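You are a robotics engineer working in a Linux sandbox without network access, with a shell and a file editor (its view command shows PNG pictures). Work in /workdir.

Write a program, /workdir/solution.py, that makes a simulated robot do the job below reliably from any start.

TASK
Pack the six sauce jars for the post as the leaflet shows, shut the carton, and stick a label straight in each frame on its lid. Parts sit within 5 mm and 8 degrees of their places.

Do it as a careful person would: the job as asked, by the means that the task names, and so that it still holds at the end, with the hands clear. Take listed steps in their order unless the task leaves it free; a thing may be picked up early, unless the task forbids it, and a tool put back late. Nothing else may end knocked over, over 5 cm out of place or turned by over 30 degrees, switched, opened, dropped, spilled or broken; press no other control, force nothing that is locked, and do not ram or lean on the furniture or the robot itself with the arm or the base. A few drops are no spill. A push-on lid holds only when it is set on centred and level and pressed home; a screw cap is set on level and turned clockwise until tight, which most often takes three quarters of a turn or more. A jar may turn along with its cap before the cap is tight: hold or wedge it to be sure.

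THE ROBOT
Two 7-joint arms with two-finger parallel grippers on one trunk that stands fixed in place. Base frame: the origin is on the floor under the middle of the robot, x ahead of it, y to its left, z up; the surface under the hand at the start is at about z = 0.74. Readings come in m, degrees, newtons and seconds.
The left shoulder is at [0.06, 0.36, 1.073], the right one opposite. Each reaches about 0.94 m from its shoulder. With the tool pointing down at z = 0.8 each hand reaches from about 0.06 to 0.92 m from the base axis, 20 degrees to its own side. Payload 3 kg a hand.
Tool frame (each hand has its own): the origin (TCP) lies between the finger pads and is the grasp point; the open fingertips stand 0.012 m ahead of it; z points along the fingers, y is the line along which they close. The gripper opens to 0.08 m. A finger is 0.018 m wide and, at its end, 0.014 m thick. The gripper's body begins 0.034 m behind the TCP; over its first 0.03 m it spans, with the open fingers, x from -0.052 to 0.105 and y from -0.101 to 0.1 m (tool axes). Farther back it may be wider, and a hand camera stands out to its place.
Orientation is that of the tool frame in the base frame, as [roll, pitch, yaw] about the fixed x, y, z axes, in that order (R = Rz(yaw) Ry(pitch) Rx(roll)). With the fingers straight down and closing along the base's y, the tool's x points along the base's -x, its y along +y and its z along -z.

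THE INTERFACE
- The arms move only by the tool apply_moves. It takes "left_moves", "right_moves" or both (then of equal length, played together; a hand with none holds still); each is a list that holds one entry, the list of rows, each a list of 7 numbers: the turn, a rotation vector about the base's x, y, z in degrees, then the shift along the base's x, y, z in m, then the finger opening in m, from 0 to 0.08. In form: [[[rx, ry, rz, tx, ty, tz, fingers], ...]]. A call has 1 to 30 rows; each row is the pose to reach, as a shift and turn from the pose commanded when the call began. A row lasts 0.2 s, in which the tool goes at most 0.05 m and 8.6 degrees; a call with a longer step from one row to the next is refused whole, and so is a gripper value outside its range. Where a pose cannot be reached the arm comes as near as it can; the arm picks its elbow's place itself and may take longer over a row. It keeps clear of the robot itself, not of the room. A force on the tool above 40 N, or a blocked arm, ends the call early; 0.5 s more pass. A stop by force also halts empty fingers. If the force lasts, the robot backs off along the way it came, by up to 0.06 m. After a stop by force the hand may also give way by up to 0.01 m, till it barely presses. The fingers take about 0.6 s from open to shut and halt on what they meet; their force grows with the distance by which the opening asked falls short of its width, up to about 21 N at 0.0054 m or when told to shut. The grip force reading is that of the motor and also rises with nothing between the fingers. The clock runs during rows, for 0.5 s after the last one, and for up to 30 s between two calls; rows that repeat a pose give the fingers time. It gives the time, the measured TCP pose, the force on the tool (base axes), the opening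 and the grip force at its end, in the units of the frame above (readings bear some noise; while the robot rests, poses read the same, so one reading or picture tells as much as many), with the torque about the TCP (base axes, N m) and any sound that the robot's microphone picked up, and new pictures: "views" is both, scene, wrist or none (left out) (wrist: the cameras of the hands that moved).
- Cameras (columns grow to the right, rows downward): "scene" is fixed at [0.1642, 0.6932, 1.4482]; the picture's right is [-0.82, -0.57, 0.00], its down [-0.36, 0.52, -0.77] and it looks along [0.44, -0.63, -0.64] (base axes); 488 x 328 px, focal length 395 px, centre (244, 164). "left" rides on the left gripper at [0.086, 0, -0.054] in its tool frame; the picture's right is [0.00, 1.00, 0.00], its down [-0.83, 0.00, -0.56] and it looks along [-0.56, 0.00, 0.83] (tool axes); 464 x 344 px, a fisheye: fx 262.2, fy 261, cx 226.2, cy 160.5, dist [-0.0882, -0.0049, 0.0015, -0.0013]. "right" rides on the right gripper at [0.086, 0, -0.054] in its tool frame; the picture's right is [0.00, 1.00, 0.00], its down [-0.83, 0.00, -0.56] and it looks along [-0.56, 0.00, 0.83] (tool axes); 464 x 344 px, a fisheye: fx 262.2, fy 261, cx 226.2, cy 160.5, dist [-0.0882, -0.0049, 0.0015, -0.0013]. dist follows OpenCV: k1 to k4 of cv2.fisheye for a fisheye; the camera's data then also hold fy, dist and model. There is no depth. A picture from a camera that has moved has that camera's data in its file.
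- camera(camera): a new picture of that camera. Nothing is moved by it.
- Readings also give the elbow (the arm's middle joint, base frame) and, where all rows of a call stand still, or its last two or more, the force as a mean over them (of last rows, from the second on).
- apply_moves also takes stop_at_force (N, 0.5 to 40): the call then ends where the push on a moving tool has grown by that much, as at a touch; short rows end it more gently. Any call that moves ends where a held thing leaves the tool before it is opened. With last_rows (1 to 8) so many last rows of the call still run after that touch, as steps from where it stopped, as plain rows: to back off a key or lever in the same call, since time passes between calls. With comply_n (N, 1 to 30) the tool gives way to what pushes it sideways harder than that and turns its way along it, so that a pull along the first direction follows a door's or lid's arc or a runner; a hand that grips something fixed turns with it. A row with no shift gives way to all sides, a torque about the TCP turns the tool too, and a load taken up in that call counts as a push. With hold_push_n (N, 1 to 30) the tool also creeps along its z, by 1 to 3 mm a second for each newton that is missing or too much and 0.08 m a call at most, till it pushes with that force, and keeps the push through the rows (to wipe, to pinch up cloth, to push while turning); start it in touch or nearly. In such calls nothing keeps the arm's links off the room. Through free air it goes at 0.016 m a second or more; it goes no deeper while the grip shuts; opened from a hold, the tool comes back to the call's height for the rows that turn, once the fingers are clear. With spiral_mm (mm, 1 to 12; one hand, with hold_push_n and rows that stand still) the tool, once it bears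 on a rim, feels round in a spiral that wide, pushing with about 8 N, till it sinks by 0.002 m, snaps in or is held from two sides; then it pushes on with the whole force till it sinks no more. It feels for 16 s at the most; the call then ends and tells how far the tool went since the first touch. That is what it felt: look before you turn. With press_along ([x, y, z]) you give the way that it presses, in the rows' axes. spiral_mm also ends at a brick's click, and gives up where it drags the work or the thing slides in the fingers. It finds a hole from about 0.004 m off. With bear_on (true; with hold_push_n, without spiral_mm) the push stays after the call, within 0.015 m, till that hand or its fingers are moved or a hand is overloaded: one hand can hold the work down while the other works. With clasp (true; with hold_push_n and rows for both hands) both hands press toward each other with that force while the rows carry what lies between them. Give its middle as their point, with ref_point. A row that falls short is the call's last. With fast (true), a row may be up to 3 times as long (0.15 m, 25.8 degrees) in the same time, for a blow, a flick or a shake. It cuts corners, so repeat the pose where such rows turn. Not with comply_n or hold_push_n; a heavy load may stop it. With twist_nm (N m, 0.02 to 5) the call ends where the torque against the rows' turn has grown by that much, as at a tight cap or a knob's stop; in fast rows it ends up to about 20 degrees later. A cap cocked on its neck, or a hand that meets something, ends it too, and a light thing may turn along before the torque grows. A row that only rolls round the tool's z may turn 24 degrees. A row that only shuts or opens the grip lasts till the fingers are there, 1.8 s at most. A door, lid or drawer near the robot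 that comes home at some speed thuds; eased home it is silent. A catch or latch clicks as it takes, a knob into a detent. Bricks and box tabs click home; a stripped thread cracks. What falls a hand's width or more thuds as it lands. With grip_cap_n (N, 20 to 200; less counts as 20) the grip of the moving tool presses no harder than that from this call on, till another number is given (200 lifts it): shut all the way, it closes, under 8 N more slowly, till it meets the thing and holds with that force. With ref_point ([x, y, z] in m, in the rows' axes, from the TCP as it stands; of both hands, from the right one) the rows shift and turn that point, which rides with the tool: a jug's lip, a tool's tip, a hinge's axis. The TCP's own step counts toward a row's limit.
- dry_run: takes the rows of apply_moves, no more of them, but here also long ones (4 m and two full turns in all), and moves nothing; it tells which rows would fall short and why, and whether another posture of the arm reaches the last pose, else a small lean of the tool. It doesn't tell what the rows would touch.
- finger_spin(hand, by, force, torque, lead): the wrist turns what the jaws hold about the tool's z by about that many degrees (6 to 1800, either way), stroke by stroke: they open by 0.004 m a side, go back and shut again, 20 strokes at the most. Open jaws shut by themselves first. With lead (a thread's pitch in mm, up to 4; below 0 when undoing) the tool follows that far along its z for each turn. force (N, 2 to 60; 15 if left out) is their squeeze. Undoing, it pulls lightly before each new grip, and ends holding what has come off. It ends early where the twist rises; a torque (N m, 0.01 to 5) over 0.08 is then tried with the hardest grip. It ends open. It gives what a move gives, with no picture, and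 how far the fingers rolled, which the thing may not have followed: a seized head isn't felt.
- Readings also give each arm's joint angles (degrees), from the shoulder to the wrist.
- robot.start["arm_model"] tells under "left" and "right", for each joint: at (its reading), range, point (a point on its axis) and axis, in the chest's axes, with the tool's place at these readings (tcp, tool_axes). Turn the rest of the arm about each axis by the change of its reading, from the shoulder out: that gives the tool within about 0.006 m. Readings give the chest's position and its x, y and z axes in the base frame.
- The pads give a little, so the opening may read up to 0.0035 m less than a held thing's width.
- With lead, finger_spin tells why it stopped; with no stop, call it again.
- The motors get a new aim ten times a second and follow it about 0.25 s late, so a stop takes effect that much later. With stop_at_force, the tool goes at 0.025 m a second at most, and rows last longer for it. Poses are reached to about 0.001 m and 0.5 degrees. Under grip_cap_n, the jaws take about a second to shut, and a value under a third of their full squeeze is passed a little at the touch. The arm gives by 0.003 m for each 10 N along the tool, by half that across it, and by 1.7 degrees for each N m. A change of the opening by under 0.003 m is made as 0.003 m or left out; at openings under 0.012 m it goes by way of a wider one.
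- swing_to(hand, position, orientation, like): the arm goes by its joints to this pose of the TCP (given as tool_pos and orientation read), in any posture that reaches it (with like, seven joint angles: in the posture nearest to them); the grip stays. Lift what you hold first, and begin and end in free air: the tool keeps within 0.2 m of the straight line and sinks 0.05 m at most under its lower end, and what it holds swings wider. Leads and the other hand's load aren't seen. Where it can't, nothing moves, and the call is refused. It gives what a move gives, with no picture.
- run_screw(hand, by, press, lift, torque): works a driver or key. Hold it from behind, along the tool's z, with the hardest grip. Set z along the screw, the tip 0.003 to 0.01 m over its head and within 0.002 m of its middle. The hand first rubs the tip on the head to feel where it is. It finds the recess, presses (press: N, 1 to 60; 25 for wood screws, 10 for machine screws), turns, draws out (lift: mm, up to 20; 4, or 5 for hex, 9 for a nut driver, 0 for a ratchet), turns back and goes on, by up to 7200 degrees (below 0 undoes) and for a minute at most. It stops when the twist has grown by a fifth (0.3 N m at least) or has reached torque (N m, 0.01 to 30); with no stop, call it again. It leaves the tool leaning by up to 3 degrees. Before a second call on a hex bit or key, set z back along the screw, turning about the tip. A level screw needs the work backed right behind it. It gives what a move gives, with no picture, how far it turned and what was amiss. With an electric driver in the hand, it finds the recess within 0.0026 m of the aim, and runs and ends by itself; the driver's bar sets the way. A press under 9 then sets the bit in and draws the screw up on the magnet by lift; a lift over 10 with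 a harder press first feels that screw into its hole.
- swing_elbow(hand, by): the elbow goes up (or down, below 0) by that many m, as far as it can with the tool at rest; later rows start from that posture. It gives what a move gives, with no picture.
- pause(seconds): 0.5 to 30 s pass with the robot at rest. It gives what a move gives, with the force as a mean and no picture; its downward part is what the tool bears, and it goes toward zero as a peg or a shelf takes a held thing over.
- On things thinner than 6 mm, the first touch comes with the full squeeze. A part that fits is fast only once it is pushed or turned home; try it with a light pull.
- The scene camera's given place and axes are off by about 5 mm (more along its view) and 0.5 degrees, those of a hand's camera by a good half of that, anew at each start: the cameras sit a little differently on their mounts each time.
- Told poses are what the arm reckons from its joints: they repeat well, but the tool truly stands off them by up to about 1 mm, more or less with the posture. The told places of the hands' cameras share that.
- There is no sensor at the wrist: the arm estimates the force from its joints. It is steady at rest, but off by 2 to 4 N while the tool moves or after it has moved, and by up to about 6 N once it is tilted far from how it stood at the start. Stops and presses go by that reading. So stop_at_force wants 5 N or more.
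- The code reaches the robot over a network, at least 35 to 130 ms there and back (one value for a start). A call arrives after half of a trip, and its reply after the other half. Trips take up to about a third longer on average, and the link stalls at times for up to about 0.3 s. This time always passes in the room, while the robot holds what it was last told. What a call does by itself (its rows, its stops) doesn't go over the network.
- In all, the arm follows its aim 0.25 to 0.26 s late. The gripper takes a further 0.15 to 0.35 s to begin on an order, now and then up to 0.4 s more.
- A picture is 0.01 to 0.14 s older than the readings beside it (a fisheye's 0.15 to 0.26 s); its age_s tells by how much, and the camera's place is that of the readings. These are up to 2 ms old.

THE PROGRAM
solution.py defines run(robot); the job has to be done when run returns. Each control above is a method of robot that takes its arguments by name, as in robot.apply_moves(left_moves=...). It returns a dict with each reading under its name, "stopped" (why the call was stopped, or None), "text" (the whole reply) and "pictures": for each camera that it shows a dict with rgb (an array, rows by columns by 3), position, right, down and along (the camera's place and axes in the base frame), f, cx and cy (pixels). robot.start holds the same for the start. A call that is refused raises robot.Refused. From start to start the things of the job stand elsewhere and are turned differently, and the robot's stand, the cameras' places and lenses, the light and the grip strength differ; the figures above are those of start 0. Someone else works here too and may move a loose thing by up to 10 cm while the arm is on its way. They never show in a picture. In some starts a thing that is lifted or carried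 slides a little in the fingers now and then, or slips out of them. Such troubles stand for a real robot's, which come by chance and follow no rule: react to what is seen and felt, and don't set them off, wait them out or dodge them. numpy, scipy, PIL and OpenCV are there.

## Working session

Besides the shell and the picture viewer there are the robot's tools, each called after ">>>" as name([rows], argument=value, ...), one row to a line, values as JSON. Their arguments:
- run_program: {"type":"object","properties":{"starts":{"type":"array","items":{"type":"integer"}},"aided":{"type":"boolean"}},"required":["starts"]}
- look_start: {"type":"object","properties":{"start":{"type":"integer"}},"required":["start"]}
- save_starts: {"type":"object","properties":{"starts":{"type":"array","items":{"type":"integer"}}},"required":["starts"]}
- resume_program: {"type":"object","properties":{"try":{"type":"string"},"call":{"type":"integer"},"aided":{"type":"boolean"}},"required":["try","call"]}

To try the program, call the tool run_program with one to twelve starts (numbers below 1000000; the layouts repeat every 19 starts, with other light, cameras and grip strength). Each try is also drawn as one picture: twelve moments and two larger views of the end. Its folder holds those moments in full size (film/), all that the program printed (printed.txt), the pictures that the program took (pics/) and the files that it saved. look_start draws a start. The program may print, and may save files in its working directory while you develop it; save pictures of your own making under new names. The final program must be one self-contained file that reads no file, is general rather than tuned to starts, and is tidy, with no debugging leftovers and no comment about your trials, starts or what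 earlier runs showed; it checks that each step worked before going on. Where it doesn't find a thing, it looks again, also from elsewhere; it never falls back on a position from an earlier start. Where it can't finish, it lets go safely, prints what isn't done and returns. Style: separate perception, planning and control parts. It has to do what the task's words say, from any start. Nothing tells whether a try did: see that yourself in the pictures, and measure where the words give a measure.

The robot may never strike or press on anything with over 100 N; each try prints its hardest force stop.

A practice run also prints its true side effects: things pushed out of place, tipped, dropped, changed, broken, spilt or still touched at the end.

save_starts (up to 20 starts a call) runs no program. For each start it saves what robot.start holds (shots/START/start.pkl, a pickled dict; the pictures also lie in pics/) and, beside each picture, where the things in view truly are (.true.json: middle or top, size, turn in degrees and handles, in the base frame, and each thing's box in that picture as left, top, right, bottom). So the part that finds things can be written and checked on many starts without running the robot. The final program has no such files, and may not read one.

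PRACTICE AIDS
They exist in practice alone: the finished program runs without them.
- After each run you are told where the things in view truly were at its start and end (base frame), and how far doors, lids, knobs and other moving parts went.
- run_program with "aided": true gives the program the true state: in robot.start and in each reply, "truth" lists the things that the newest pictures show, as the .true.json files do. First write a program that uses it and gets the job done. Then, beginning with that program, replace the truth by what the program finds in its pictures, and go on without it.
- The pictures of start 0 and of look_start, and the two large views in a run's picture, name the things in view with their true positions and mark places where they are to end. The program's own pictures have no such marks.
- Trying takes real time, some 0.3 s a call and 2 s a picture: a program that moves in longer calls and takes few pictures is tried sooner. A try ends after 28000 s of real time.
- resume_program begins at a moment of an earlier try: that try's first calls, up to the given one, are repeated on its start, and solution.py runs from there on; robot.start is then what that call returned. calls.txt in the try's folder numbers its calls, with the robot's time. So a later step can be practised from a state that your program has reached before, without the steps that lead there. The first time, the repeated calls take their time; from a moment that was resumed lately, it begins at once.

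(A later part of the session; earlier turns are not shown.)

>>> run_program(starts=[169,52,53,109,107,161,104,157,115,47,30,27], aided=true)

```text
start 169: the program ran to its end; ended at 319 s after 169 calls; force stops 0; side effects: none; picture: runs/049_start169/film.png
truly, at the start (base frame, m): jar carton middle [0.612, 0.005, 0.763], turned -82.0 degrees; foam pad middle [0.408, 0.027, 0.745], turned 69.0 degrees; long divider middle [0.467, 0.29, 0.764], turned -100.0 degrees; short divider middle [0.425, 0.297, 0.764], turned -100.0 degrees; short divider middle [0.384, 0.304, 0.764], turned -100.0 degrees; net sleeve middle [0.347, -0.162, 0.764], turned -107.0 degrees; sauce jar middle [0.556, -0.162, 0.775], turned -135.0 degrees; net sleeve middle [0.368, -0.246, 0.764], turned 107.0 degrees; sauce jar middle [0.538, -0.251, 0.775], turned -116.0 degrees; net sleeve middle [0.368, -0.33, 0.764], turned 124.0 degrees; sauce jar middle [0.567, -0.326, 0.775], turned 145.0 degrees; net sleeve middle [0.459, -0.132, 0.764], turned 160.0 degrees; sauce jar middle [0.773, -0.327, 0.775], turned -116.0 degrees; net sleeve middle [0.456, -0.231, 0.764], turned 151.0 degrees; sauce jar middle [0.638, -0.202, 0.775], turned -52.0 degrees; net sleeve middle [0.451, -0.326, 0.764], turned -179.0 degrees
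truly, at the end (base frame, m): jar carton middle [0.615, 0.002, 0.763], turned -81.0 degrees; foam pad middle [0.408, 0.027, 0.745], turned 69.0 degrees; long divider middle [0.467, 0.29, 0.764], turned -100.0 degrees; short divider middle [0.425, 0.297, 0.764], turned -100.0 degrees; short divider middle [0.384, 0.304, 0.764], turned -100.0 degrees; net sleeve middle [0.347, -0.162, 0.764], turned -107.0 degrees; sauce jar middle [0.556, -0.162, 0.775], turned -135.0 degrees; net sleeve middle [0.368, -0.246, 0.764], turned 107.0 degrees; sauce jar middle [0.538, -0.251, 0.775], turned -116.0 degrees; net sleeve middle [0.368, -0.33, 0.764], turned 124.0 degrees; sauce jar middle [0.567, -0.326, 0.775], turned 145.0 degrees; net sleeve middle [0.459, -0.132, 0.764], turned 160.0 degrees; sauce jar middle [0.773, -0.327, 0.775], turned -116.0 degrees; net sleeve middle [0.456, -0.231, 0.764], turned 151.0 degrees; sauce jar middle [0.638, -0.202, 0.775], turned -52.0 degrees; net sleeve middle [0.451, -0.326, 0.764], turned -179.0 degrees
The parcel is packed, shut and labelled.
cpu 19.017467126

start 52: the program ran to its end; ended at 313 s after 167 calls; force stops 0; side effects: none; picture: runs/049_start52/film.png
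truly, at the start (base frame, m): jar carton middle [0.545, 0.011, 0.763], turned -95.0 degrees; foam pad middle [0.35, 0.026, 0.745], turned -90.0 degrees; long divider middle [0.402, 0.253, 0.764], turned -84.0 degrees; short divider middle [0.36, 0.249, 0.764], turned -84.0 degrees; short divider middle [0.318, 0.244, 0.764], turned -84.0 degrees; net sleeve middle [0.306, -0.127, 0.764], turned 90.0 degrees; sauce jar middle [0.485, -0.149, 0.775], turned -144.0 degrees; net sleeve middle [0.289, -0.223, 0.764], turned -4.0 degrees; sauce jar middle [0.603, -0.35, 0.775], turned 1.0 degrees; net sleeve middle [0.308, -0.322, 0.764], turned 116.0 degrees; sauce jar middle [0.527, -0.351, 0.775], turned -88.0 degrees; net sleeve middle [0.398, -0.165, 0.764], turned 150.0 degrees; sauce jar middle [0.586, -0.161, 0.775], turned 107.0 degrees; net sleeve middle [0.395, -0.245, 0.764], turned 97.0 degrees; sauce jar middle [0.615, -0.26, 0.775], turned -147.0 degrees; net sleeve middle [0.414, -0.338, 0.764], turned 178.0 degrees
truly, at the end (base frame, m): jar carton middle [0.551, 0.012, 0.763], turned -94.0 degrees; foam pad middle [0.35, 0.026, 0.745], turned -90.0 degrees; long divider middle [0.402, 0.253, 0.764], turned -84.0 degrees; short divider middle [0.36, 0.249, 0.764], turned -84.0 degrees; short divider middle [0.318, 0.244, 0.764], turned -84.0 degrees; net sleeve middle [0.306, -0.127, 0.764], turned 90.0 degrees; sauce jar middle [0.485, -0.149, 0.775], turned -144.0 degrees; net sleeve middle [0.289, -0.223, 0.764], turned -4.0 degrees; sauce jar middle [0.603, -0.35, 0.775], turned 1.0 degrees; net sleeve middle [0.308, -0.322, 0.764], turned 116.0 degrees; sauce jar middle [0.527, -0.351, 0.775], turned -88.0 degrees; net sleeve middle [0.398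, -0.165, 0.764], turned 150.0 degrees; sauce jar middle [0.586, -0.161, 0.775], turned 107.0 degrees; net sleeve middle [0.395, -0.245, 0.764], turned 97.0 degrees; sauce jar middle [0.615, -0.26, 0.775], turned -147.0 degrees; net sleeve middle [0.414, -0.338, 0.764], turned 178.0 degrees
The parcel is packed, shut and labelled.
cpu 18.581561884

start 53: the program ran to its end; ended at 325 s after 168 calls; force stops 0; side effects: none; picture: runs/049_start53/film.png
truly, at the start (base frame, m): jar carton middle [0.653, 0.1, 0.763], turned -91.0 degrees; foam pad middle [0.423, 0.09, 0.745], turned -96.0 degrees; long divider middle [0.503, 0.292, 0.764], turned -83.0 degrees; short divider middle [0.462, 0.287, 0.764], turned -83.0 degrees; short divider middle [0.42, 0.282, 0.764], turned -83.0 degrees; net sleeve middle [0.408, -0.074, 0.764], turned 174.0 degrees; sauce jar middle [0.653, -0.05, 0.775], turned -96.0 degrees; net sleeve middle [0.497, -0.055, 0.764], turned -36.0 degrees; sauce jar middle [0.668, -0.171, 0.775], turned -175.0 degrees; net sleeve middle [0.418, -0.23, 0.764], turned 124.0 degrees; sauce jar middle [0.596, -0.169, 0.775], turned -107.0 degrees; net sleeve middle [0.582, -0.055, 0.764], turned -174.0 degrees; sauce jar middle [0.721, -0.073, 0.775], turned -160.0 degrees; net sleeve middle [0.506, -0.151, 0.764], turned 158.0 degrees; sauce jar middle [0.819, -0.231, 0.775], turned -11.0 degrees; net sleeve middle [0.502, -0.23, 0.764], turned 175.0 degrees
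truly, at the end (base frame, m): jar carton middle [0.656, 0.099, 0.763], turned -91.0 degrees; foam pad middle [0.423, 0.09, 0.745], turned -96.0 degrees; long divider middle [0.503, 0.292, 0.764], turned -83.0 degrees; short divider middle [0.462, 0.287, 0.764], turned -83.0 degrees; short divider middle [0.42, 0.282, 0.764], turned -83.0 degrees; net sleeve middle [0.408, -0.074, 0.764], turned 174.0 degrees; sauce jar middle [0.653, -0.05, 0.775], turned -96.0 degrees; net sleeve middle [0.497, -0.055, 0.764], turned -36.0 degrees; sauce jar middle [0.668, -0.171, 0.775], turned -175.0 degrees; net sleeve middle [0.418, -0.23, 0.764], turned 124.0 degrees; sauce jar middle [0.596, -0.169, 0.775], turned -107.0 degrees; net sleeve middle [0.582, -0.055, 0.764], turned -174.0 degrees; sauce jar middle [0.721, -0.073, 0.775], turned -160.0 degrees; net sleeve middle [0.506, -0.151, 0.764], turned 158.0 degrees; sauce jar middle [0.819, -0.231, 0.775], turned -11.0 degrees; net sleeve middle [0.502, -0.23, 0.764], turned 175.0 degrees
The parcel is packed, shut and labelled.
cpu 19.903633389

start 109: the program ran to its end; ended at 320 s after 168 calls; force stops 0; side effects: none; picture: runs/049_start109/film.png
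truly, at the start (base frame, m): jar carton middle [0.545, 0.011, 0.763], turned -95.0 degrees; foam pad middle [0.35, 0.026, 0.745], turned -90.0 degrees; long divider middle [0.402, 0.253, 0.764], turned -84.0 degrees; short divider middle [0.36, 0.248, 0.764], turned -84.0 degrees; short divider middle [0.318, 0.244, 0.764], turned -84.0 degrees; net sleeve middle [0.306, -0.127, 0.764], turned 90.0 degrees; sauce jar middle [0.485, -0.15, 0.775], turned -144.0 degrees; net sleeve middle [0.289, -0.223, 0.764], turned -4.0 degrees; sauce jar middle [0.602, -0.35, 0.775], turned 1.0 degrees; net sleeve middle [0.308, -0.322, 0.764], turned 116.0 degrees; sauce jar middle [0.527, -0.351, 0.775], turned -88.0 degrees; net sleeve middle [0.398, -0.165, 0.764], turned 150.0 degrees; sauce jar middle [0.586, -0.162, 0.775], turned 107.0 degrees; net sleeve middle [0.395, -0.245, 0.764], turned 97.0 degrees; sauce jar middle [0.615, -0.26, 0.775], turned -147.0 degrees; net sleeve middle [0.414, -0.338, 0.764], turned 178.0 degrees
truly, at the end (base frame, m): jar carton middle [0.55, 0.01, 0.763], turned -95.0 degrees; foam pad middle [0.35, 0.026, 0.745], turned -90.0 degrees; long divider middle [0.402, 0.253, 0.764], turned -84.0 degrees; short divider middle [0.36, 0.248, 0.764], turned -84.0 degrees; short divider middle [0.318, 0.244, 0.764], turned -84.0 degrees; net sleeve middle [0.306, -0.127, 0.764], turned 90.0 degrees; sauce jar middle [0.485, -0.15, 0.775], turned -144.0 degrees; net sleeve middle [0.289, -0.223, 0.764], turned -4.0 degrees; sauce jar middle [0.602, -0.35, 0.775], turned 1.0 degrees; net sleeve middle [0.308, -0.322, 0.764], turned 116.0 degrees; sauce jar middle [0.527, -0.351, 0.775], turned -88.0 degrees; net sleeve middle [0.398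, -0.165, 0.764], turned 150.0 degrees; sauce jar middle [0.586, -0.162, 0.775], turned 107.0 degrees; net sleeve middle [0.395, -0.245, 0.764], turned 97.0 degrees; sauce jar middle [0.615, -0.26, 0.775], turned -147.0 degrees; net sleeve middle [0.414, -0.338, 0.764], turned 178.0 degrees
The parcel is packed, shut and labelled.
cpu 19.409668452

start 107: the program ran to its end; ended at 313 s after 161 calls; force stops 0; side effects: none; picture: runs/049_start107/film.png
truly, at the start (base frame, m): jar carton middle [0.645, -0.059, 0.763], turned -89.0 degrees; foam pad middle [0.472, 0.028, 0.745], turned -78.0 degrees; long divider middle [0.522, 0.247, 0.764], turned -89.0 degrees; short divider middle [0.48, 0.246, 0.764], turned -89.0 degrees; short divider middle [0.438, 0.245, 0.764], turned -89.0 degrees; net sleeve middle [0.386, -0.167, 0.764], turned 59.0 degrees; sauce jar middle [0.598, -0.215, 0.775], turned -140.0 degrees; net sleeve middle [0.407, -0.25, 0.764], turned 102.0 degrees; sauce jar middle [0.634, -0.318, 0.775], turned -38.0 degrees; net sleeve middle [0.43, -0.347, 0.764], turned 91.0 degrees; sauce jar middle [0.581, -0.389, 0.775], turned -80.0 degrees; net sleeve middle [0.503, -0.207, 0.764], turned 161.0 degrees; sauce jar middle [0.683, -0.206, 0.775], turned 32.0 degrees; net sleeve middle [0.543, -0.296, 0.764], turned 88.0 degrees; sauce jar middle [0.715, -0.285, 0.775], turned 24.0 degrees; net sleeve middle [0.501, -0.373, 0.764], turned 177.0 degrees
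truly, at the end (base frame, m): jar carton middle [0.647, -0.062, 0.763], turned -88.0 degrees; foam pad middle [0.472, 0.028, 0.745], turned -78.0 degrees; long divider middle [0.522, 0.247, 0.764], turned -89.0 degrees; short divider middle [0.48, 0.246, 0.764], turned -89.0 degrees; short divider middle [0.438, 0.245, 0.764], turned -89.0 degrees; net sleeve middle [0.386, -0.167, 0.764], turned 59.0 degrees; sauce jar middle [0.598, -0.215, 0.775], turned -140.0 degrees; net sleeve middle [0.407, -0.25, 0.764], turned 102.0 degrees; sauce jar middle [0.634, -0.318, 0.775], turned -38.0 degrees; net sleeve middle [0.43, -0.347, 0.764], turned 91.0 degrees; sauce jar middle [0.581, -0.389, 0.775], turned -80.0 degrees; net sleeve middle [0.503, -0.207, 0.764], turned 161.0 degrees; sauce jar middle [0.683, -0.206, 0.775], turned 32.0 degrees; net sleeve middle [0.543, -0.296, 0.764], turned 88.0 degrees; sauce jar middle [0.715, -0.285, 0.775], turned 24.0 degrees; net sleeve middle [0.501, -0.373, 0.764], turned 177.0 degrees
The parcel is packed, shut and labelled.
cpu 18.397132056

start 161: the program ran to its end; ended at 311 s after 167 calls; force stops 0; side effects: none; picture: runs/049_start161/film.png
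truly, at the start (base frame, m): jar carton middle [0.615, 0.16, 0.763], turned -89.0 degrees; foam pad middle [0.416, 0.18, 0.745], turned -103.0 degrees; long divider middle [0.459, 0.421, 0.764], turned -68.0 degrees; short divider middle [0.42, 0.405, 0.764], turned -68.0 degrees; short divider middle [0.381, 0.39, 0.764], turned -68.0 degrees; net sleeve middle [0.36, 0.014, 0.764], turned 97.0 degrees; sauce jar middle [0.566, -0.003, 0.775], turned -138.0 degrees; net sleeve middle [0.342, -0.101, 0.764], turned -3.0 degrees; sauce jar middle [0.542, -0.104, 0.775], turned -127.0 degrees; net sleeve middle [0.373, -0.183, 0.764], turned -7.0 degrees; sauce jar middle [0.545, -0.194, 0.775], turned 142.0 degrees; net sleeve middle [0.445, 0.021, 0.764], turned 93.0 degrees; sauce jar middle [0.651, -0.011, 0.775], turned -81.0 degrees; net sleeve middle [0.43, -0.075, 0.764], turned 149.0 degrees; sauce jar middle [0.642, -0.082, 0.775], turned -54.0 degrees; net sleeve middle [0.449, -0.188, 0.764], turned -173.0 degrees
truly, at the end (base frame, m): jar carton middle [0.617, 0.159, 0.763], turned -89.0 degrees; foam pad middle [0.416, 0.18, 0.745], turned -103.0 degrees; long divider middle [0.459, 0.421, 0.764], turned -68.0 degrees; short divider middle [0.42, 0.405, 0.764], turned -68.0 degrees; short divider middle [0.381, 0.39, 0.764], turned -68.0 degrees; net sleeve middle [0.36, 0.014, 0.764], turned 97.0 degrees; sauce jar middle [0.566, -0.003, 0.775], turned -138.0 degrees; net sleeve middle [0.342, -0.101, 0.764], turned -3.0 degrees; sauce jar middle [0.542, -0.104, 0.775], turned -127.0 degrees; net sleeve middle [0.373, -0.183, 0.764], turned -7.0 degrees; sauce jar middle [0.545, -0.194, 0.775], turned 142.0 degrees; net sleeve middle [0.445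, 0.021, 0.764], turned 93.0 degrees; sauce jar middle [0.651, -0.011, 0.775], turned -81.0 degrees; net sleeve middle [0.43, -0.075, 0.764], turned 149.0 degrees; sauce jar middle [0.642, -0.082, 0.775], turned -54.0 degrees; net sleeve middle [0.449, -0.188, 0.764], turned -173.0 degrees
The parcel is packed, shut and labelled.
cpu 20.027365593

start 104: the program ran to its end; ended at 314 s after 161 calls; force stops 0; side effects: none; picture: runs/049_start104/film.png
truly, at the start (base frame, m): jar carton middle [0.615, 0.16, 0.763], turned -89.0 degrees; foam pad middle [0.416, 0.18, 0.745], turned -103.0 degrees; long divider middle [0.459, 0.421, 0.764], turned -68.0 degrees; short divider middle [0.42, 0.405, 0.764], turned -68.0 degrees; short divider middle [0.381, 0.389, 0.764], turned -68.0 degrees; net sleeve middle [0.36, 0.014, 0.764], turned 97.0 degrees; sauce jar middle [0.566, -0.003, 0.775], turned -138.0 degrees; net sleeve middle [0.342, -0.101, 0.764], turned -3.0 degrees; sauce jar middle [0.541, -0.105, 0.775], turned -127.0 degrees; net sleeve middle [0.373, -0.184, 0.764], turned -8.0 degrees; sauce jar middle [0.545, -0.194, 0.775], turned 142.0 degrees; net sleeve middle [0.445, 0.02, 0.764], turned 93.0 degrees; sauce jar middle [0.651, -0.012, 0.775], turned -81.0 degrees; net sleeve middle [0.43, -0.075, 0.764], turned 149.0 degrees; sauce jar middle [0.642, -0.083, 0.775], turned -54.0 degrees; net sleeve middle [0.449, -0.188, 0.764], turned -173.0 degrees
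truly, at the end (base frame, m): jar carton middle [0.617, 0.159, 0.763], turned -90.0 degrees; foam pad middle [0.416, 0.18, 0.745], turned -103.0 degrees; long divider middle [0.459, 0.421, 0.764], turned -68.0 degrees; short divider middle [0.42, 0.405, 0.764], turned -68.0 degrees; short divider middle [0.381, 0.389, 0.764], turned -68.0 degrees; net sleeve middle [0.36, 0.014, 0.764], turned 97.0 degrees; sauce jar middle [0.566, -0.003, 0.775], turned -138.0 degrees; net sleeve middle [0.342, -0.101, 0.764], turned -3.0 degrees; sauce jar middle [0.541, -0.105, 0.775], turned -127.0 degrees; net sleeve middle [0.373, -0.184, 0.764], turned -8.0 degrees; sauce jar middle [0.545, -0.194, 0.775], turned 142.0 degrees; net sleeve middle [0.445, 0.02, 0.764], turned 93.0 degrees; sauce jar middle [0.651, -0.012, 0.775], turned -81.0 degrees; net sleeve middle [0.43, -0.075, 0.764], turned 149.0 degrees; sauce jar middle [0.642, -0.083, 0.775], turned -54.0 degrees; net sleeve middle [0.449, -0.188, 0.764], turned -173.0 degrees
The parcel is packed, shut and labelled.
cpu 17.796454159

start 157: the program ran to its end; ended at 303 s after 164 calls; force stops 0; side effects: none; picture: runs/049_start157/film.png
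truly, at the start (base frame, m): jar carton middle [0.56, 0.106, 0.763], turned -89.0 degrees; foam pad middle [0.403, 0.077, 0.745], turned -95.0 degrees; long divider middle [0.385, 0.38, 0.764], turned -90.0 degrees; short divider middle [0.343, 0.38, 0.764], turned -90.0 degrees; short divider middle [0.301, 0.38, 0.764], turned -90.0 degrees; net sleeve middle [0.29, -0.066, 0.764], turned 90.0 degrees; sauce jar middle [0.538, -0.063, 0.775], turned -95.0 degrees; net sleeve middle [0.315, -0.142, 0.764], turned 88.0 degrees; sauce jar middle [0.496, -0.188, 0.775], turned -88.0 degrees; net sleeve middle [0.259, -0.228, 0.764], turned -28.0 degrees; sauce jar middle [0.486, -0.266, 0.775], turned -64.0 degrees; net sleeve middle [0.407, -0.224, 0.764], turned -82.0 degrees; sauce jar middle [0.618, -0.051, 0.775], turned -83.0 degrees; net sleeve middle [0.405, -0.124, 0.764], turned 136.0 degrees; sauce jar middle [0.59, -0.17, 0.775], turned 97.0 degrees; net sleeve middle [0.672, -0.235, 0.764], turned 52.0 degrees
truly, at the end (base frame, m): jar carton middle [0.558, 0.107, 0.763], turned -88.0 degrees; foam pad middle [0.403, 0.077, 0.745], turned -95.0 degrees; long divider middle [0.385, 0.38, 0.764], turned -90.0 degrees; short divider middle [0.343, 0.38, 0.764], turned -90.0 degrees; short divider middle [0.301, 0.38, 0.764], turned -90.0 degrees; net sleeve middle [0.29, -0.066, 0.764], turned 90.0 degrees; sauce jar middle [0.538, -0.063, 0.775], turned -95.0 degrees; net sleeve middle [0.315, -0.142, 0.764], turned 88.0 degrees; sauce jar middle [0.496, -0.188, 0.775], turned -88.0 degrees; net sleeve middle [0.259, -0.228, 0.764], turned -28.0 degrees; sauce jar middle [0.486, -0.266, 0.775], turned -64.0 degrees; net sleeve middle [0.407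, -0.224, 0.764], turned -82.0 degrees; sauce jar middle [0.618, -0.051, 0.775], turned -83.0 degrees; net sleeve middle [0.405, -0.124, 0.764], turned 136.0 degrees; sauce jar middle [0.59, -0.17, 0.775], turned 97.0 degrees; net sleeve middle [0.672, -0.235, 0.764], turned 52.0 degrees
The parcel is packed, shut and labelled.
cpu 18.793508883

start 115: the program ran to its end; ended at 318 s after 162 calls; force stops 0; side effects: none; picture: runs/049_start115/film.png
truly, at the start (base frame, m): jar carton middle [0.665, -0.011, 0.763], turned -1.0 degrees; foam pad middle [0.472, -0.018, 0.745], turned 100.0 degrees; long divider middle [0.555, 0.205, 0.764], turned -87.0 degrees; short divider middle [0.513, 0.202, 0.764], turned -87.0 degrees; short divider middle [0.471, 0.2, 0.764], turned -87.0 degrees; net sleeve middle [0.477, -0.163, 0.764], turned 79.0 degrees; sauce jar middle [0.648, -0.286, 0.775], turned -92.0 degrees; net sleeve middle [0.446, -0.24, 0.764], turned -178.0 degrees; sauce jar middle [0.752, -0.244, 0.775], turned 94.0 degrees; net sleeve middle [0.464, -0.327, 0.764], turned 130.0 degrees; sauce jar middle [0.657, -0.366, 0.775], turned -43.0 degrees; net sleeve middle [0.737, -0.135, 0.764], turned 167.0 degrees; sauce jar middle [0.651, -0.212, 0.775], turned 140.0 degrees; net sleeve middle [0.568, -0.251, 0.764], turned 180.0 degrees; sauce jar middle [0.867, -0.311, 0.775], turned 71.0 degrees; net sleeve middle [0.548, -0.339, 0.764], turned 172.0 degrees
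truly, at the end (base frame, m): jar carton middle [0.667, -0.016, 0.763], turned -2.0 degrees; foam pad middle [0.472, -0.018, 0.745], turned 100.0 degrees; long divider middle [0.555, 0.205, 0.764], turned -87.0 degrees; short divider middle [0.513, 0.202, 0.764], turned -87.0 degrees; short divider middle [0.471, 0.2, 0.764], turned -87.0 degrees; net sleeve middle [0.477, -0.163, 0.764], turned 79.0 degrees; sauce jar middle [0.648, -0.286, 0.775], turned -92.0 degrees; net sleeve middle [0.446, -0.24, 0.764], turned -178.0 degrees; sauce jar middle [0.752, -0.244, 0.775], turned 94.0 degrees; net sleeve middle [0.464, -0.327, 0.764], turned 130.0 degrees; sauce jar middle [0.657, -0.366, 0.775], turned -43.0 degrees; net sleeve middle [0.737, -0.135, 0.764], turned 167.0 degrees; sauce jar middle [0.651, -0.212, 0.775], turned 140.0 degrees; net sleeve middle [0.568, -0.251, 0.764], turned 180.0 degrees; sauce jar middle [0.867, -0.311, 0.775], turned 71.0 degrees; net sleeve middle [0.548, -0.339, 0.764], turned 172.0 degrees
The parcel is packed, shut and labelled.
cpu 18.597208377

start 47: the program ran to its end; ended at 312 s after 164 calls; force stops 0; side effects: none; picture: runs/049_start47/film.png
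truly, at the start (base frame, m): jar carton middle [0.615, 0.16, 0.763], turned -89.0 degrees; foam pad middle [0.416, 0.18, 0.745], turned -103.0 degrees; long divider middle [0.459, 0.421, 0.764], turned -68.0 degrees; short divider middle [0.42, 0.405, 0.764], turned -68.0 degrees; short divider middle [0.381, 0.39, 0.764], turned -68.0 degrees; net sleeve middle [0.36, 0.014, 0.764], turned 97.0 degrees; sauce jar middle [0.566, -0.003, 0.775], turned -138.0 degrees; net sleeve middle [0.342, -0.101, 0.764], turned -3.0 degrees; sauce jar middle [0.542, -0.104, 0.775], turned -127.0 degrees; net sleeve middle [0.373, -0.183, 0.764], turned -7.0 degrees; sauce jar middle [0.545, -0.194, 0.775], turned 142.0 degrees; net sleeve middle [0.445, 0.021, 0.764], turned 93.0 degrees; sauce jar middle [0.651, -0.011, 0.775], turned -81.0 degrees; net sleeve middle [0.43, -0.075, 0.764], turned 149.0 degrees; sauce jar middle [0.642, -0.082, 0.775], turned -54.0 degrees; net sleeve middle [0.449, -0.188, 0.764], turned -173.0 degrees
truly, at the end (base frame, m): jar carton middle [0.617, 0.16, 0.763], turned -89.0 degrees; foam pad middle [0.416, 0.18, 0.745], turned -103.0 degrees; long divider middle [0.459, 0.421, 0.764], turned -68.0 degrees; short divider middle [0.42, 0.405, 0.764], turned -68.0 degrees; short divider middle [0.381, 0.39, 0.764], turned -68.0 degrees; net sleeve middle [0.36, 0.014, 0.764], turned 97.0 degrees; sauce jar middle [0.566, -0.003, 0.775], turned -138.0 degrees; net sleeve middle [0.342, -0.101, 0.764], turned -3.0 degrees; sauce jar middle [0.542, -0.104, 0.775], turned -127.0 degrees; net sleeve middle [0.373, -0.183, 0.764], turned -7.0 degrees; sauce jar middle [0.545, -0.194, 0.775], turned 142.0 degrees; net sleeve middle [0.445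, 0.021, 0.764], turned 93.0 degrees; sauce jar middle [0.651, -0.011, 0.775], turned -81.0 degrees; net sleeve middle [0.43, -0.075, 0.764], turned 149.0 degrees; sauce jar middle [0.642, -0.082, 0.775], turned -54.0 degrees; net sleeve middle [0.449, -0.188, 0.764], turned -173.0 degrees
The parcel is packed, shut and labelled.
cpu 19.016439443

start 30: the program ran to its end; ended at 310 s after 164 calls; force stops 0; side effects: none; picture: runs/049_start30/film.png
truly, at the start (base frame, m): jar carton middle [0.677, -0.034, 0.763], turned -96.0 degrees; foam pad middle [0.497, -0.06, 0.745], turned 93.0 degrees; long divider middle [0.553, 0.176, 0.764], turned -77.0 degrees; short divider middle [0.512, 0.167, 0.764], turned -77.0 degrees; short divider middle [0.471, 0.158, 0.764], turned -77.0 degrees; net sleeve middle [0.462, -0.2, 0.764], turned 94.0 degrees; sauce jar middle [0.649, -0.205, 0.775], turned -140.0 degrees; net sleeve middle [0.453, -0.283, 0.764], turned -115.0 degrees; sauce jar middle [0.648, -0.293, 0.775], turned -117.0 degrees; net sleeve middle [0.494, -0.38, 0.764], turned 115.0 degrees; sauce jar middle [0.662, -0.371, 0.775], turned 95.0 degrees; net sleeve middle [0.548, -0.208, 0.764], turned 133.0 degrees; sauce jar middle [0.746, -0.196, 0.775], turned -75.0 degrees; net sleeve middle [0.552, -0.296, 0.764], turned 158.0 degrees; sauce jar middle [0.746, -0.282, 0.775], turned -54.0 degrees; net sleeve middle [0.584, -0.38, 0.764], turned 160.0 degrees
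truly, at the end (base frame, m): jar carton middle [0.681, -0.036, 0.763], turned -95.0 degrees; foam pad middle [0.497, -0.06, 0.745], turned 93.0 degrees; long divider middle [0.553, 0.176, 0.764], turned -77.0 degrees; short divider middle [0.512, 0.167, 0.764], turned -77.0 degrees; short divider middle [0.471, 0.158, 0.764], turned -77.0 degrees; net sleeve middle [0.462, -0.2, 0.764], turned 94.0 degrees; sauce jar middle [0.649, -0.205, 0.775], turned -140.0 degrees; net sleeve middle [0.453, -0.283, 0.764], turned -115.0 degrees; sauce jar middle [0.648, -0.293, 0.775], turned -117.0 degrees; net sleeve middle [0.494, -0.38, 0.764], turned 115.0 degrees; sauce jar middle [0.662, -0.371, 0.775], turned 95.0 degrees; net sleeve middle [0.548, -0.208, 0.764], turned 133.0 degrees; sauce jar middle [0.746, -0.196, 0.775], turned -75.0 degrees; net sleeve middle [0.552, -0.296, 0.764], turned 158.0 degrees; sauce jar middle [0.746, -0.282, 0.775], turned -54.0 degrees; net sleeve middle [0.584, -0.38, 0.764], turned 160.0 degrees
The parcel is packed, shut and labelled.
cpu 19.200202769

start 27: the program ran to its end; ended at 302 s after 161 calls; force stops 0; side effects: none; picture: runs/049_start27/film.png
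truly, at the start (base frame, m): jar carton middle [0.735, 0.11, 0.763], turned -91.0 degrees; foam pad middle [0.565, 0.115, 0.745], turned -94.0 degrees; long divider middle [0.547, 0.371, 0.764], turned -70.0 degrees; short divider middle [0.508, 0.356, 0.764], turned -70.0 degrees; short divider middle [0.468, 0.341, 0.764], turned -70.0 degrees; net sleeve middle [0.52, -0.043, 0.764], turned -4.0 degrees; sauce jar middle [0.923, -0.201, 0.775], turned -33.0 degrees; net sleeve middle [0.462, -0.188, 0.764], turned 94.0 degrees; sauce jar middle [0.682, -0.136, 0.775], turned -108.0 degrees; net sleeve middle [0.43, -0.043, 0.764], turned 170.0 degrees; sauce jar middle [0.638, -0.213, 0.775], turned -154.0 degrees; net sleeve middle [0.625, -0.05, 0.764], turned -118.0 degrees; sauce jar middle [0.718, -0.048, 0.775], turned 82.0 degrees; net sleeve middle [0.551, -0.14, 0.764], turned 143.0 degrees; sauce jar middle [0.802, -0.101, 0.775], turned -134.0 degrees; net sleeve middle [0.543, -0.24, 0.764], turned 173.0 degrees
truly, at the end (base frame, m): jar carton middle [0.736, 0.11, 0.763], turned -92.0 degrees; foam pad middle [0.565, 0.115, 0.745], turned -94.0 degrees; long divider middle [0.547, 0.371, 0.764], turned -70.0 degrees; short divider middle [0.508, 0.356, 0.764], turned -70.0 degrees; short divider middle [0.468, 0.341, 0.764], turned -70.0 degrees; net sleeve middle [0.52, -0.043, 0.764], turned -4.0 degrees; sauce jar middle [0.923, -0.201, 0.775], turned -33.0 degrees; net sleeve middle [0.462, -0.188, 0.764], turned 94.0 degrees; sauce jar middle [0.682, -0.136, 0.775], turned -108.0 degrees; net sleeve middle [0.43, -0.043, 0.764], turned 170.0 degrees; sauce jar middle [0.638, -0.213, 0.775], turned -154.0 degrees; net sleeve middle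 [0.625, -0.05, 0.764], turned -118.0 degrees; sauce jar middle [0.718, -0.048, 0.775], turned 82.0 degrees; net sleeve middle [0.551, -0.14, 0.764], turned 143.0 degrees; sauce jar middle [0.802, -0.101, 0.775], turned -134.0 degrees; net sleeve middle [0.543, -0.24, 0.764], turned 173.0 degrees
The parcel is packed, shut and labelled.
cpu 17.285570437
```

```bash
cd /workdir; for r in runs/049_start*; do echo "$(basename $r | cut -c10-) $(grep -E 'Setback|slide .*label|confirm (add|frag).* 83[01]\.' $r/trace.txt | sed -E 's/ +slide \w+ label \[[^ ]+ [^ ]+ ([^ ]+) .*/| sl \1/; s/.*moved \[([^ ]+ [^ ]+) .* ([^ ]+)\].*/=> \1 yaw \2/' | tr '\n' ' ') stops: $(grep -c 'move<lay<.*stopped' $r/trace.txt)"; done
```

```text
104 | sl -7.1 => -0.3 0.2 yaw 0.1 | sl 0.1 => -0.2 0.5 yaw 0.2  stops: 2
107 | sl -3.0 => -0.6 1.7 yaw -0.5 | sl -0.3 => -0.5 1.4 yaw -0.0  stops: 1
109 | sl -0.4 => -0.4 0.6 yaw 0.3 | sl -7.6 => 0.7 0.4 yaw 0.6  stops: 1
115 | sl 0.4 => 0.7 0.6 yaw 0.0 | sl -0.5 => 1.2 1.1 yaw -0.5  stops: 1
157 | sl 0.1 => -0.1 0.3 yaw 0.2 | sl -0.9 => 0.0 0.9 yaw -0.2  stops: 1
161 | sl -0.7 => -2.1 1.3 yaw 0.4 | sl -1.1 => 0.1 0.5 yaw 0.0  stops: 1
169 | sl -0.9 => -1.1 0.2 yaw -0.1 | sl -0.9 => 0.2 0.4 yaw -0.2  stops: 1
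27 | sl 0.7 => 0.5 -1.5 yaw 0.4 | sl 0.6 => 2.2 -1.2 yaw 0.1  stops: 0
30 | sl 0.7 => -0.2 0.4 yaw -0.3 | sl -1.9 => 0.0 0.7 yaw -0.4  stops: 2
47 | sl -0.8 => -0.5 -0.4 yaw 0.2 | sl 0.8 => 0.4 -1.0 yaw 0.1  stops: 2
52 | sl -1.9 => -1.6 1.4 yaw -0.4 | sl -8.5 => -1.8 0.8 yaw -0.9  stops: 1
53 | sl -0.6 => -0.3 0.8 yaw 0.1 | sl -2.5 => -0.2 1.4 yaw 0.6  stops: 2
```

```bash
cd /workdir; grep -n "Setback\|Not done\|INJECT\|FAULT\|PLAN\|STATE" runs/047_start159/trace.txt | cut -c1-170 | head -60; cat dev/xg.py
```

```text
1:  PLAN dict_values([{np.int64(1), np.int64(3)}, {np.int64(2), np.int64(4)}]) dict_values([0, 2]) True
64:  STATE after call 35: pack_one foam pad
108:  STATE after call 60: pack_one long divider
149:  STATE after call 83: pack_one short divider
190:  STATE after call 107: pack_one short divider
233:  STATE after call 132: pack_one net sleeve
247:  INJECT drop at row 16 of 20
249:Setback: the net sleeve slipped out of the fingers.
333:Setback: the net sleeve is not where the hand can take it.
453:Setback: the hand cannot bring the net sleeve to its place.
456:Setback: the hand cannot bring the net sleeve to its place.
459:Setback: the hand cannot bring the net sleeve to its place.
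483:  INJECT drop at row 3 of 25
485:Setback: the net sleeve slipped out of the fingers.
525:Setback: the net sleeve does not go in.
540:Setback: the net sleeve cannot be lined up with its place.
585:Setback: the net sleeve cannot be lined up with its place.
600:Setback: the net sleeve cannot be lined up with its place.
615:Setback: the net sleeve cannot be lined up with its place.
652:Setback: the net sleeve cannot be lined up with its place.
661:Not done: the net sleeves and what follows, as the net sleeve could not be put in its place.

# fault injection for practice: let go at random points of the carry, topple some parts, and force endwise grasps
_G={'n':{}, 'arm':False}
_run1=run
def run(robot):
    rng=_G['rng']=np.random.default_rng(int(robot.start['pictures']['scene']['rgb'].sum()))
    _G['drop']={SLEEVE:set(rng.choice(np.arange(1,7),2,replace=False)),JAR:set(rng.choice(np.arange(1,7),2,replace=False))}
    _G['topple']={SLEEVE:int(rng.integers(1,7)) if rng.random()<0.4 else 0,JAR:int(rng.integers(1,7)) if rng.random()<0.7 else 0}
    _G['endwise']=rng.random()<0.35
    print('  PLAN',_G['drop'].values(),_G['topple'].values(),_G['endwise'])
    _run1(robot)
_fetch0=Packer.fetch
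def _fetch(self,part,goal):
    _fetch0(self,part,goal)
    k=_G['n'][part.shape]=_G['n'].get(part.shape,0)+1
    if k==_G['topple'].get(part.shape):
        arm=self.hands.busy; print('  INJECT topple',part.shape.name)
        up=raised(arm.aim,0.065 if part.shape is JAR else 0.085)
        arm.move(up,pace=CARRY)
        ang=36 if part.shape is JAR else 55
        opts=[upright(*up[:3,3],a)@turn(Y,ang)@DOWN for a in range(0,360,30)]
        O=Obstacles(self.bench.besides(part))
        best=min(opts,key=lambda p:strain(arm.side,[p],arm.columns(),O)+abs(wrist_angles(arm.side,p)[1]-wrist_angles(arm.side,up)[1])/300)
        arm.move(raised(up,0.03),raised(best,0.03),best,pace=CARRY)
        arm.set_fingers(0.08); arm.robot.pause(seconds=2); _T['n']+=1
        self.bench.note_fall(part,arm.source); arm.unload()
        arm.move(raised(best,0.03),raised(up,0.03),pace=CARRY)
        raise Setback('INJECTED topple')
    _G['arm']=k in _G['drop'].get(part.shape,())
Packer.fetch=_fetch
_play1=Arm._play
def _play(self,poses,openings,**kw):
    if _G['arm'] and self.load is not None and len(poses)>6:
        _G['arm']=False; k=int(_G['rng'].integers(2,len(poses)-1)); print('  INJECT drop at row',k,'of',len(poses))
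        poses=poses[:k+3]; openings=(list(openings[:k])+[0.08]*3)[:len(poses)]
    _play1(self,poses,openings,**kw)
Arm._play=_play
_stop0=plan_stopover
def plan_stopover(thing,goal,others,spots,busy):
    if _G['endwise'] and thing.lies and not getattr(thing,'forced',False):
        thing.forced=True; way=HANDLING[thing.shape]; keep=way.grasps; way.grasps=keep[-2:]
        O=Obstacles(others); foot=np.array([[0,0,0.03,0.03,0.2]])
        for spot in sorted(spots,key=lambda s:-O.gaps(s,foot).min())[:2]:
            for lying in thing.shape.fallen.guesses:
                if plan_transfer(thing,spot@lying,others,busy):
                    _G['restore']=way,keep; print('  INJECT endwise'); return spot@lying
        way.grasps=keep
    return _stop0(thing,goal,others,spots,busy)
_pick0=Packer.pick
def _pick(self,part,goal):
    try: _pick0(self,part,goal)
    finally:
        if 'restore' in _G: way,keep=_G.pop('restore'); way.grasps=keep
Packer.pick=_pick
_unwind0=Arm.unwind
def _unwind(self):
    j=list(self.joints); _unwind0(self)
    if j!=list(self.joints): _T['n']+=1; print('UNWOUND',self.side,j,self.joints)
Arm.unwind=_unwind
```

```bash
cd /workdir; sed -n '244,275p;318,333p;425,462p' runs/047_start159/trace.txt | sed -E 's/ el\[[^]]*\]//; s/, /,/g; s/^ +//; s/move<//; s/-0\.0([] ,])/0\1/g; s/([[ ,])0\.0([] ,])/\10\2/g; s/-?1(79\.[7-9]|80\.0) /180 /; s/net sleeve/sleeve/; s/ F\[[^]]*\]//; s/ e\[[^]]*\]//' | cut -c1-170
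```

```text
#140 t301.5 r shut<pick<fetch n2 [420.3 22.7 786.4 | 180 0 -165.2] op0.0307 gf30.7 
#141 t302.5 r shut<pick<fetch n2 [420.3 22.8 786.4 | 180 0 -165.2] op0.0304 gf30.4 
#142 t304.4 r pick<fetch n7 [420.7 22.8 804.8 | 180 0 -165.2] op0.0304 gf30.4 
INJECT drop at row 16 of 20
#143 t309.5 r travel<carry n19 [585.4 217.4 864.7 | 180 0 -82.7] op0.08 gf0.0 
Setback: the sleeve slipped out of the fingers.
#144 t310.9 r back_off<recovering n4 [585.0 217.1 874.6 | 180 0 -82.7] op0.08 gf0.1 
#145 t312.3 l back_off<recovering n4 [420.5 499.9 1049.3 | 180 -0.1 179.9] op0.0797 gf0.0 
#146 PIC 47 r views<sits<pack_one
fit_pair sleeve -> False sup 0.44/62 [585.1 217.3 754.0 | 0 0 97.3] moved [0 0.0 0 | 0 0.0 0] TRUE-est [5.9,-0.3,18.0] yaw 0.0
fit_pair carton -> False sup 0.89/82 [563.1 150.2 740.0 | 0 0.0 -82.6] TRUE-est [0.9,-0.2,0] yaw -0.4
misfit sleeve sits<pack_one<g aside 1.3 high 0 lean 0 [0.7 1.1 0 | 0 0 0]
#147 t316.8 r travel<view_of n18 [549.0 218.8 921.6 | 180 0.1 177.8] op0.08 gf0.0 
#148 PIC 48 r view_of<sits<pack_one
fit_pair sleeve -> False sup 0.39/123 [586.3 216.7 754.0 | 0 0 97.4] moved [0 0.0 0 | 0 0.0 0] TRUE-est [4.7,0.3,18.0] yaw 0.0
fit_pair carton -> False sup 0.92/247 [563.1 150.1 740.0 | 0 0.0 -82.6] TRUE-est [0.9,-0.1,0] yaw -0.4
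misfit sleeve sits<pack_one<g aside 0.1 high 0 lean 0 [0.1 0 0 | 0 0.0 0]
#149 t320.9 r travel<view_of n15 [591.3 179.0 920.8 | 180 0 -82.2] op0.08 gf0.0 
#150 PIC 49 r view_of<sits<pack_one
fit_pair sleeve -> False sup 0.41/188 [586.2 216.7 754.0 | 0 0 97.4] moved [0 0.0 0 | 0 0.0 0] TRUE-est [4.8,0.3,18.0] yaw 0.0
fit_pair carton -> False sup 0.95/335 [563.1 150.2 740.0 | 0 0.0 -82.6] TRUE-est [0.9,-0.2,0] yaw -0.4
misfit sleeve sits<pack_one<g aside 0.1 high 0 lean 0 [-0.1 0.1 0 | 0 0 0]
#151 PIC 50 r locate<pack_one<g
confirm sleeve -> False sup 0.37/60 [586.2 216.7 754.0 | 0 0 97.4] moved [0 0.0 0 | 0 0.0 0] TRUE-est [4.8,0.3,18.0] yaw 0.0
search sleeve -> False sup 0.37/60 [586.2 216.7 754.0 | 0 0 97.4] moved [0 0.0 0 | 0 0.0 0] TRUE-est [4.8,0.3,18.0] yaw 0.0
#152 t325.0 r travel<view_of n11 [530.5 155.0 947.3 | 180 0.3 -132.5] op0.08 gf0.1 
#153 PIC 51 r view_of<locate<pack_one
confirm sleeve -> False sup 0.34/56 [586.2 216.7 754.0 | 0 0 97.4] moved [0 0.0 0 | 0 0.0 0] TRUE-est [4.8,0.3,18.0] yaw 0.0
search sleeve -> False sup 0.34/56 [586.2 216.7 754.0 | 0 0 97.4] moved [0 0.0 0 | 0 0.0 0] TRUE-est [4.8,0.3,18.0] yaw 0.0
#154 t329.0 r travel<view_of n12 [505.8 234.5 947.7 | 180 -0.2 167.5] op0.08 gf0.0 
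#155 PIC 52 r view_of<locate<pack_one
confirm sleeve -> False sup 0.53/60 [586.2 216.7 754.0 | 0 0 97.4] moved [0 0.0 0 | 0 0.0 0] TRUE-est [4.8,0.3,18.0] yaw 0.0
#185 PIC 64 l sweep<locate<approach
#186 t417.1 l travel<sweep n8 [580.5 99.6 1044.5 | 180 -5.3 179.9] op0.0797 gf0.1 
#187 PIC 65 l sweep<locate<approach
#188 t420.0 l travel<sweep n11 [720.0 339.9 1044.7 | 180 0 180.0] op0.0797 gf0.1 
#189 PIC 66 l sweep<locate<approach
#190 t423.3 l travel<use n13 [419.8 499.9 1040.0 | 180 0 180.0] op0.0797 gf0.0 
#191 t424.5 r travel<sweep n3 [419.8 -459.7 1040.1 | 180 -0.1 -179.9] op0.08 gf0.1 
#192 t427.5 r travel<sweep n12 [410.1 180 1045.4 | 179.8 -9.8 179.8] op0.08 gf0.1 
#193 PIC 67 r sweep<locate<approach
#194 t430.6 r travel<sweep n12 [720.5 -200.4 1045.0 | 180 -0.2 179.9] op0.08 gf0.2 
#195 PIC 68 r sweep<locate<approach
#196 t432.7 r travel<sweep n7 [559.8 -300.6 1044.9 | 180 -5.1 -179.9] op0.08 gf0.1 
#197 PIC 69 r sweep<locate<approach
search sleeve -> False sup 0.18/68 [677.0 383.8 818.9 | -7.0 6.0 -0.1] moved [0 0.0 0 | 0 0.0 0] TRUE-est [-88.5,-169.7,-46.6] yaw 0.0
search sleeve -> True sup 0.60/124 [568.9 223.7 815.6 | 180 59.6 169.2] moved [-107.0 -157.3 -33.9 | 161.9 63.1 153.2] TRUE-est [1.7,-2.9,-7.4] yaw 0.0
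Setback: the sleeve is not where the hand can take it.
#252 PIC 91 l watch<views<locate_parcel
confirm carton -> False sup 0.45/223 [580.3 157.3 740.0 | 0 0 -89.9] moved [0 0.0 0 | 0 0.0 0] TRUE-est [18.7,2.7,0] yaw -7.1
search carton -> True sup 0.58/218 [589.0 160.1 740.0 | 0 0 -96.5] moved [-2.8 8.7 0 | 0 0 -6.6] TRUE-est [10.0,-0.1,0] yaw -0.5
fit_pair sleeve -> True sup 0.42/83 [611.6 219.8 819.5 | 0 0.8 75.1] moved [-0.5 -0.1 -0.4 | 0 0.7 0] TRUE-est [1.4,-0.1,0.5] yaw 0.0
fit_pair carton -> True sup 0.63/227 [589.7 159.5 740.0 | 0 0 -97.2] TRUE-est [9.3,0.5,0] yaw 0.2
slide sleeve [0.1 0.2 1.0 | 0.1 1.3 0]
misfit sleeve aim<insert<pack_one aside 17.4 high 25.5 lean 0.8 [-4.9 16.7 25.5 | 0 0.8 7.4]
#253 t598.6 l travel<use n15 [420.1 500.2 1039.9 | 180 0 179.8] op0.0797 gf0.0 
#254 t602.7 r travel<carry n17 [628.3 218.1 867.1 | 180 9.2 -172.3] op0.0304 gf30.2 
#255 t604.0 l travel<post_watcher n3 [420.0 500.3 1039.9 | 180 0 179.8] op0.0797 gf0.0 
#256 t607.5 l travel<post_watcher n15 [456.3 371.0 980.0 | 180 28.9 129.9] op0.0797 gf0.1 
#257 PIC 92 r views<locate_parcel<aim
#258 PIC 93 l watch<views<locate_parcel
confirm carton -> True sup 0.60/249 [593.4 162.2 740.0 | 0 0 -101.0] moved [-3.2 3.3 0 | 0 0 -3.8] TRUE-est [21.6,-4.2,0] yaw -1.0
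fit_pair sleeve -> True sup 0.65/84 [626.9 218.0 821.2 | 0 0.6 7.7] moved [-1.4 0 0.7 | 0.2 0.5 0] TRUE-est [1.9,0,-0.2] yaw 0.0
fit_pair carton -> True sup 0.63/248 [592.5 162.3 740.0 | 0 0 -101.3] TRUE-est [22.5,-4.3,0] yaw -0.7
slide sleeve [1.0 0.1 0.2 | -0.1 1.8 0]
misfit sleeve aim<insert<pack_one aside 8.8 high 27.2 lean 0.6 [-8.8 0.6 27.2 | 0 0.6 4.0]
#259 t610.8 r aim<insert n9 [637.0 218.0 840.0 | 180 9.7 -176.5] op0.0304 gf30.9 
#260 PIC 94 r views<locate_parcel<aim
#261 PIC 95 l watch<views<locate_parcel
confirm carton -> False sup 0.48/196 [592.5 162.3 740.0 | 0 0 -101.3] moved [0 0.0 0 | 0 0.0 0] TRUE-est [47.5,-12.3,0] yaw 2.3
search carton -> True sup 0.91/192 [638.4 149.8 740.0 | 0 0 -98.6] moved [3.2 47.5 0 | 0 0 2.7] TRUE-est [1.6,0.2,0] yaw -0.4
fit_pair sleeve -> True sup 0.70/81 [635.7 218.1 793.9 | -0.2 0.4 3.5] moved [-0.3 0.1 -0.2 | -0.1 0.3 0] TRUE-est [1.1,-0.1,0.1] yaw 0.0
fit_pair carton -> True sup 0.90/222 [638.5 149.7 740.0 | 0 0 -98.6] TRUE-est [1.5,0.3,0] yaw -0.4
slide sleeve [1.0 0.3 0.4 | 0.1 2.1 0]
misfit sleeve aim<insert<pack_one aside 44.6 high -0.1 lean 0.4 [-41.8 15.5 -0.1 | -0.2 0.4 -3.0]
#262 t615.6 l travel<use n15 [420.4 499.8 1040.0 | 180 -0.1 -179.8] op0.0797 gf0.0 
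Setback: the hand cannot bring the sleeve to its place.
#263 t617.8 r back_off<recovering n8 [637.2 218.4 864.8 | 180 9.7 -176.5] op0.0304 gf29.8 
#264 t619.4 l back_off<recovering n5 [420.4 499.8 1050.1 | 180 -0.1 -179.9] op0.0797 gf0.1 
Setback: the hand cannot bring the sleeve to its place.
#265 t620.9 r back_off<recovering n4 [637.0 218.2 874.5 | 180 9.7 -176.5] op0.0304 gf30.8 
#266 t622.5 l back_off<recovering n5 [420.2 499.7 1059.6 | 180 -0.1 -179.9] op0.0797 gf0.0 
Setback: the hand cannot bring the sleeve to its place.
#267 t623.9 r back_off<recovering n4 [637.3 218.4 884.5 | 180 9.7 -176.5] op0.0304 gf29.9 
#268 t625.2 l back_off<recovering n4 [419.9 499.9 1069.5 | 180 -0.1 -179.9] op0.0797 gf0.1 
#269 t629.9 r travel<set_down n20 [313.3 41.3 837.2 | 180 8.2 -134.9] op0.0304 gf30.4 
```

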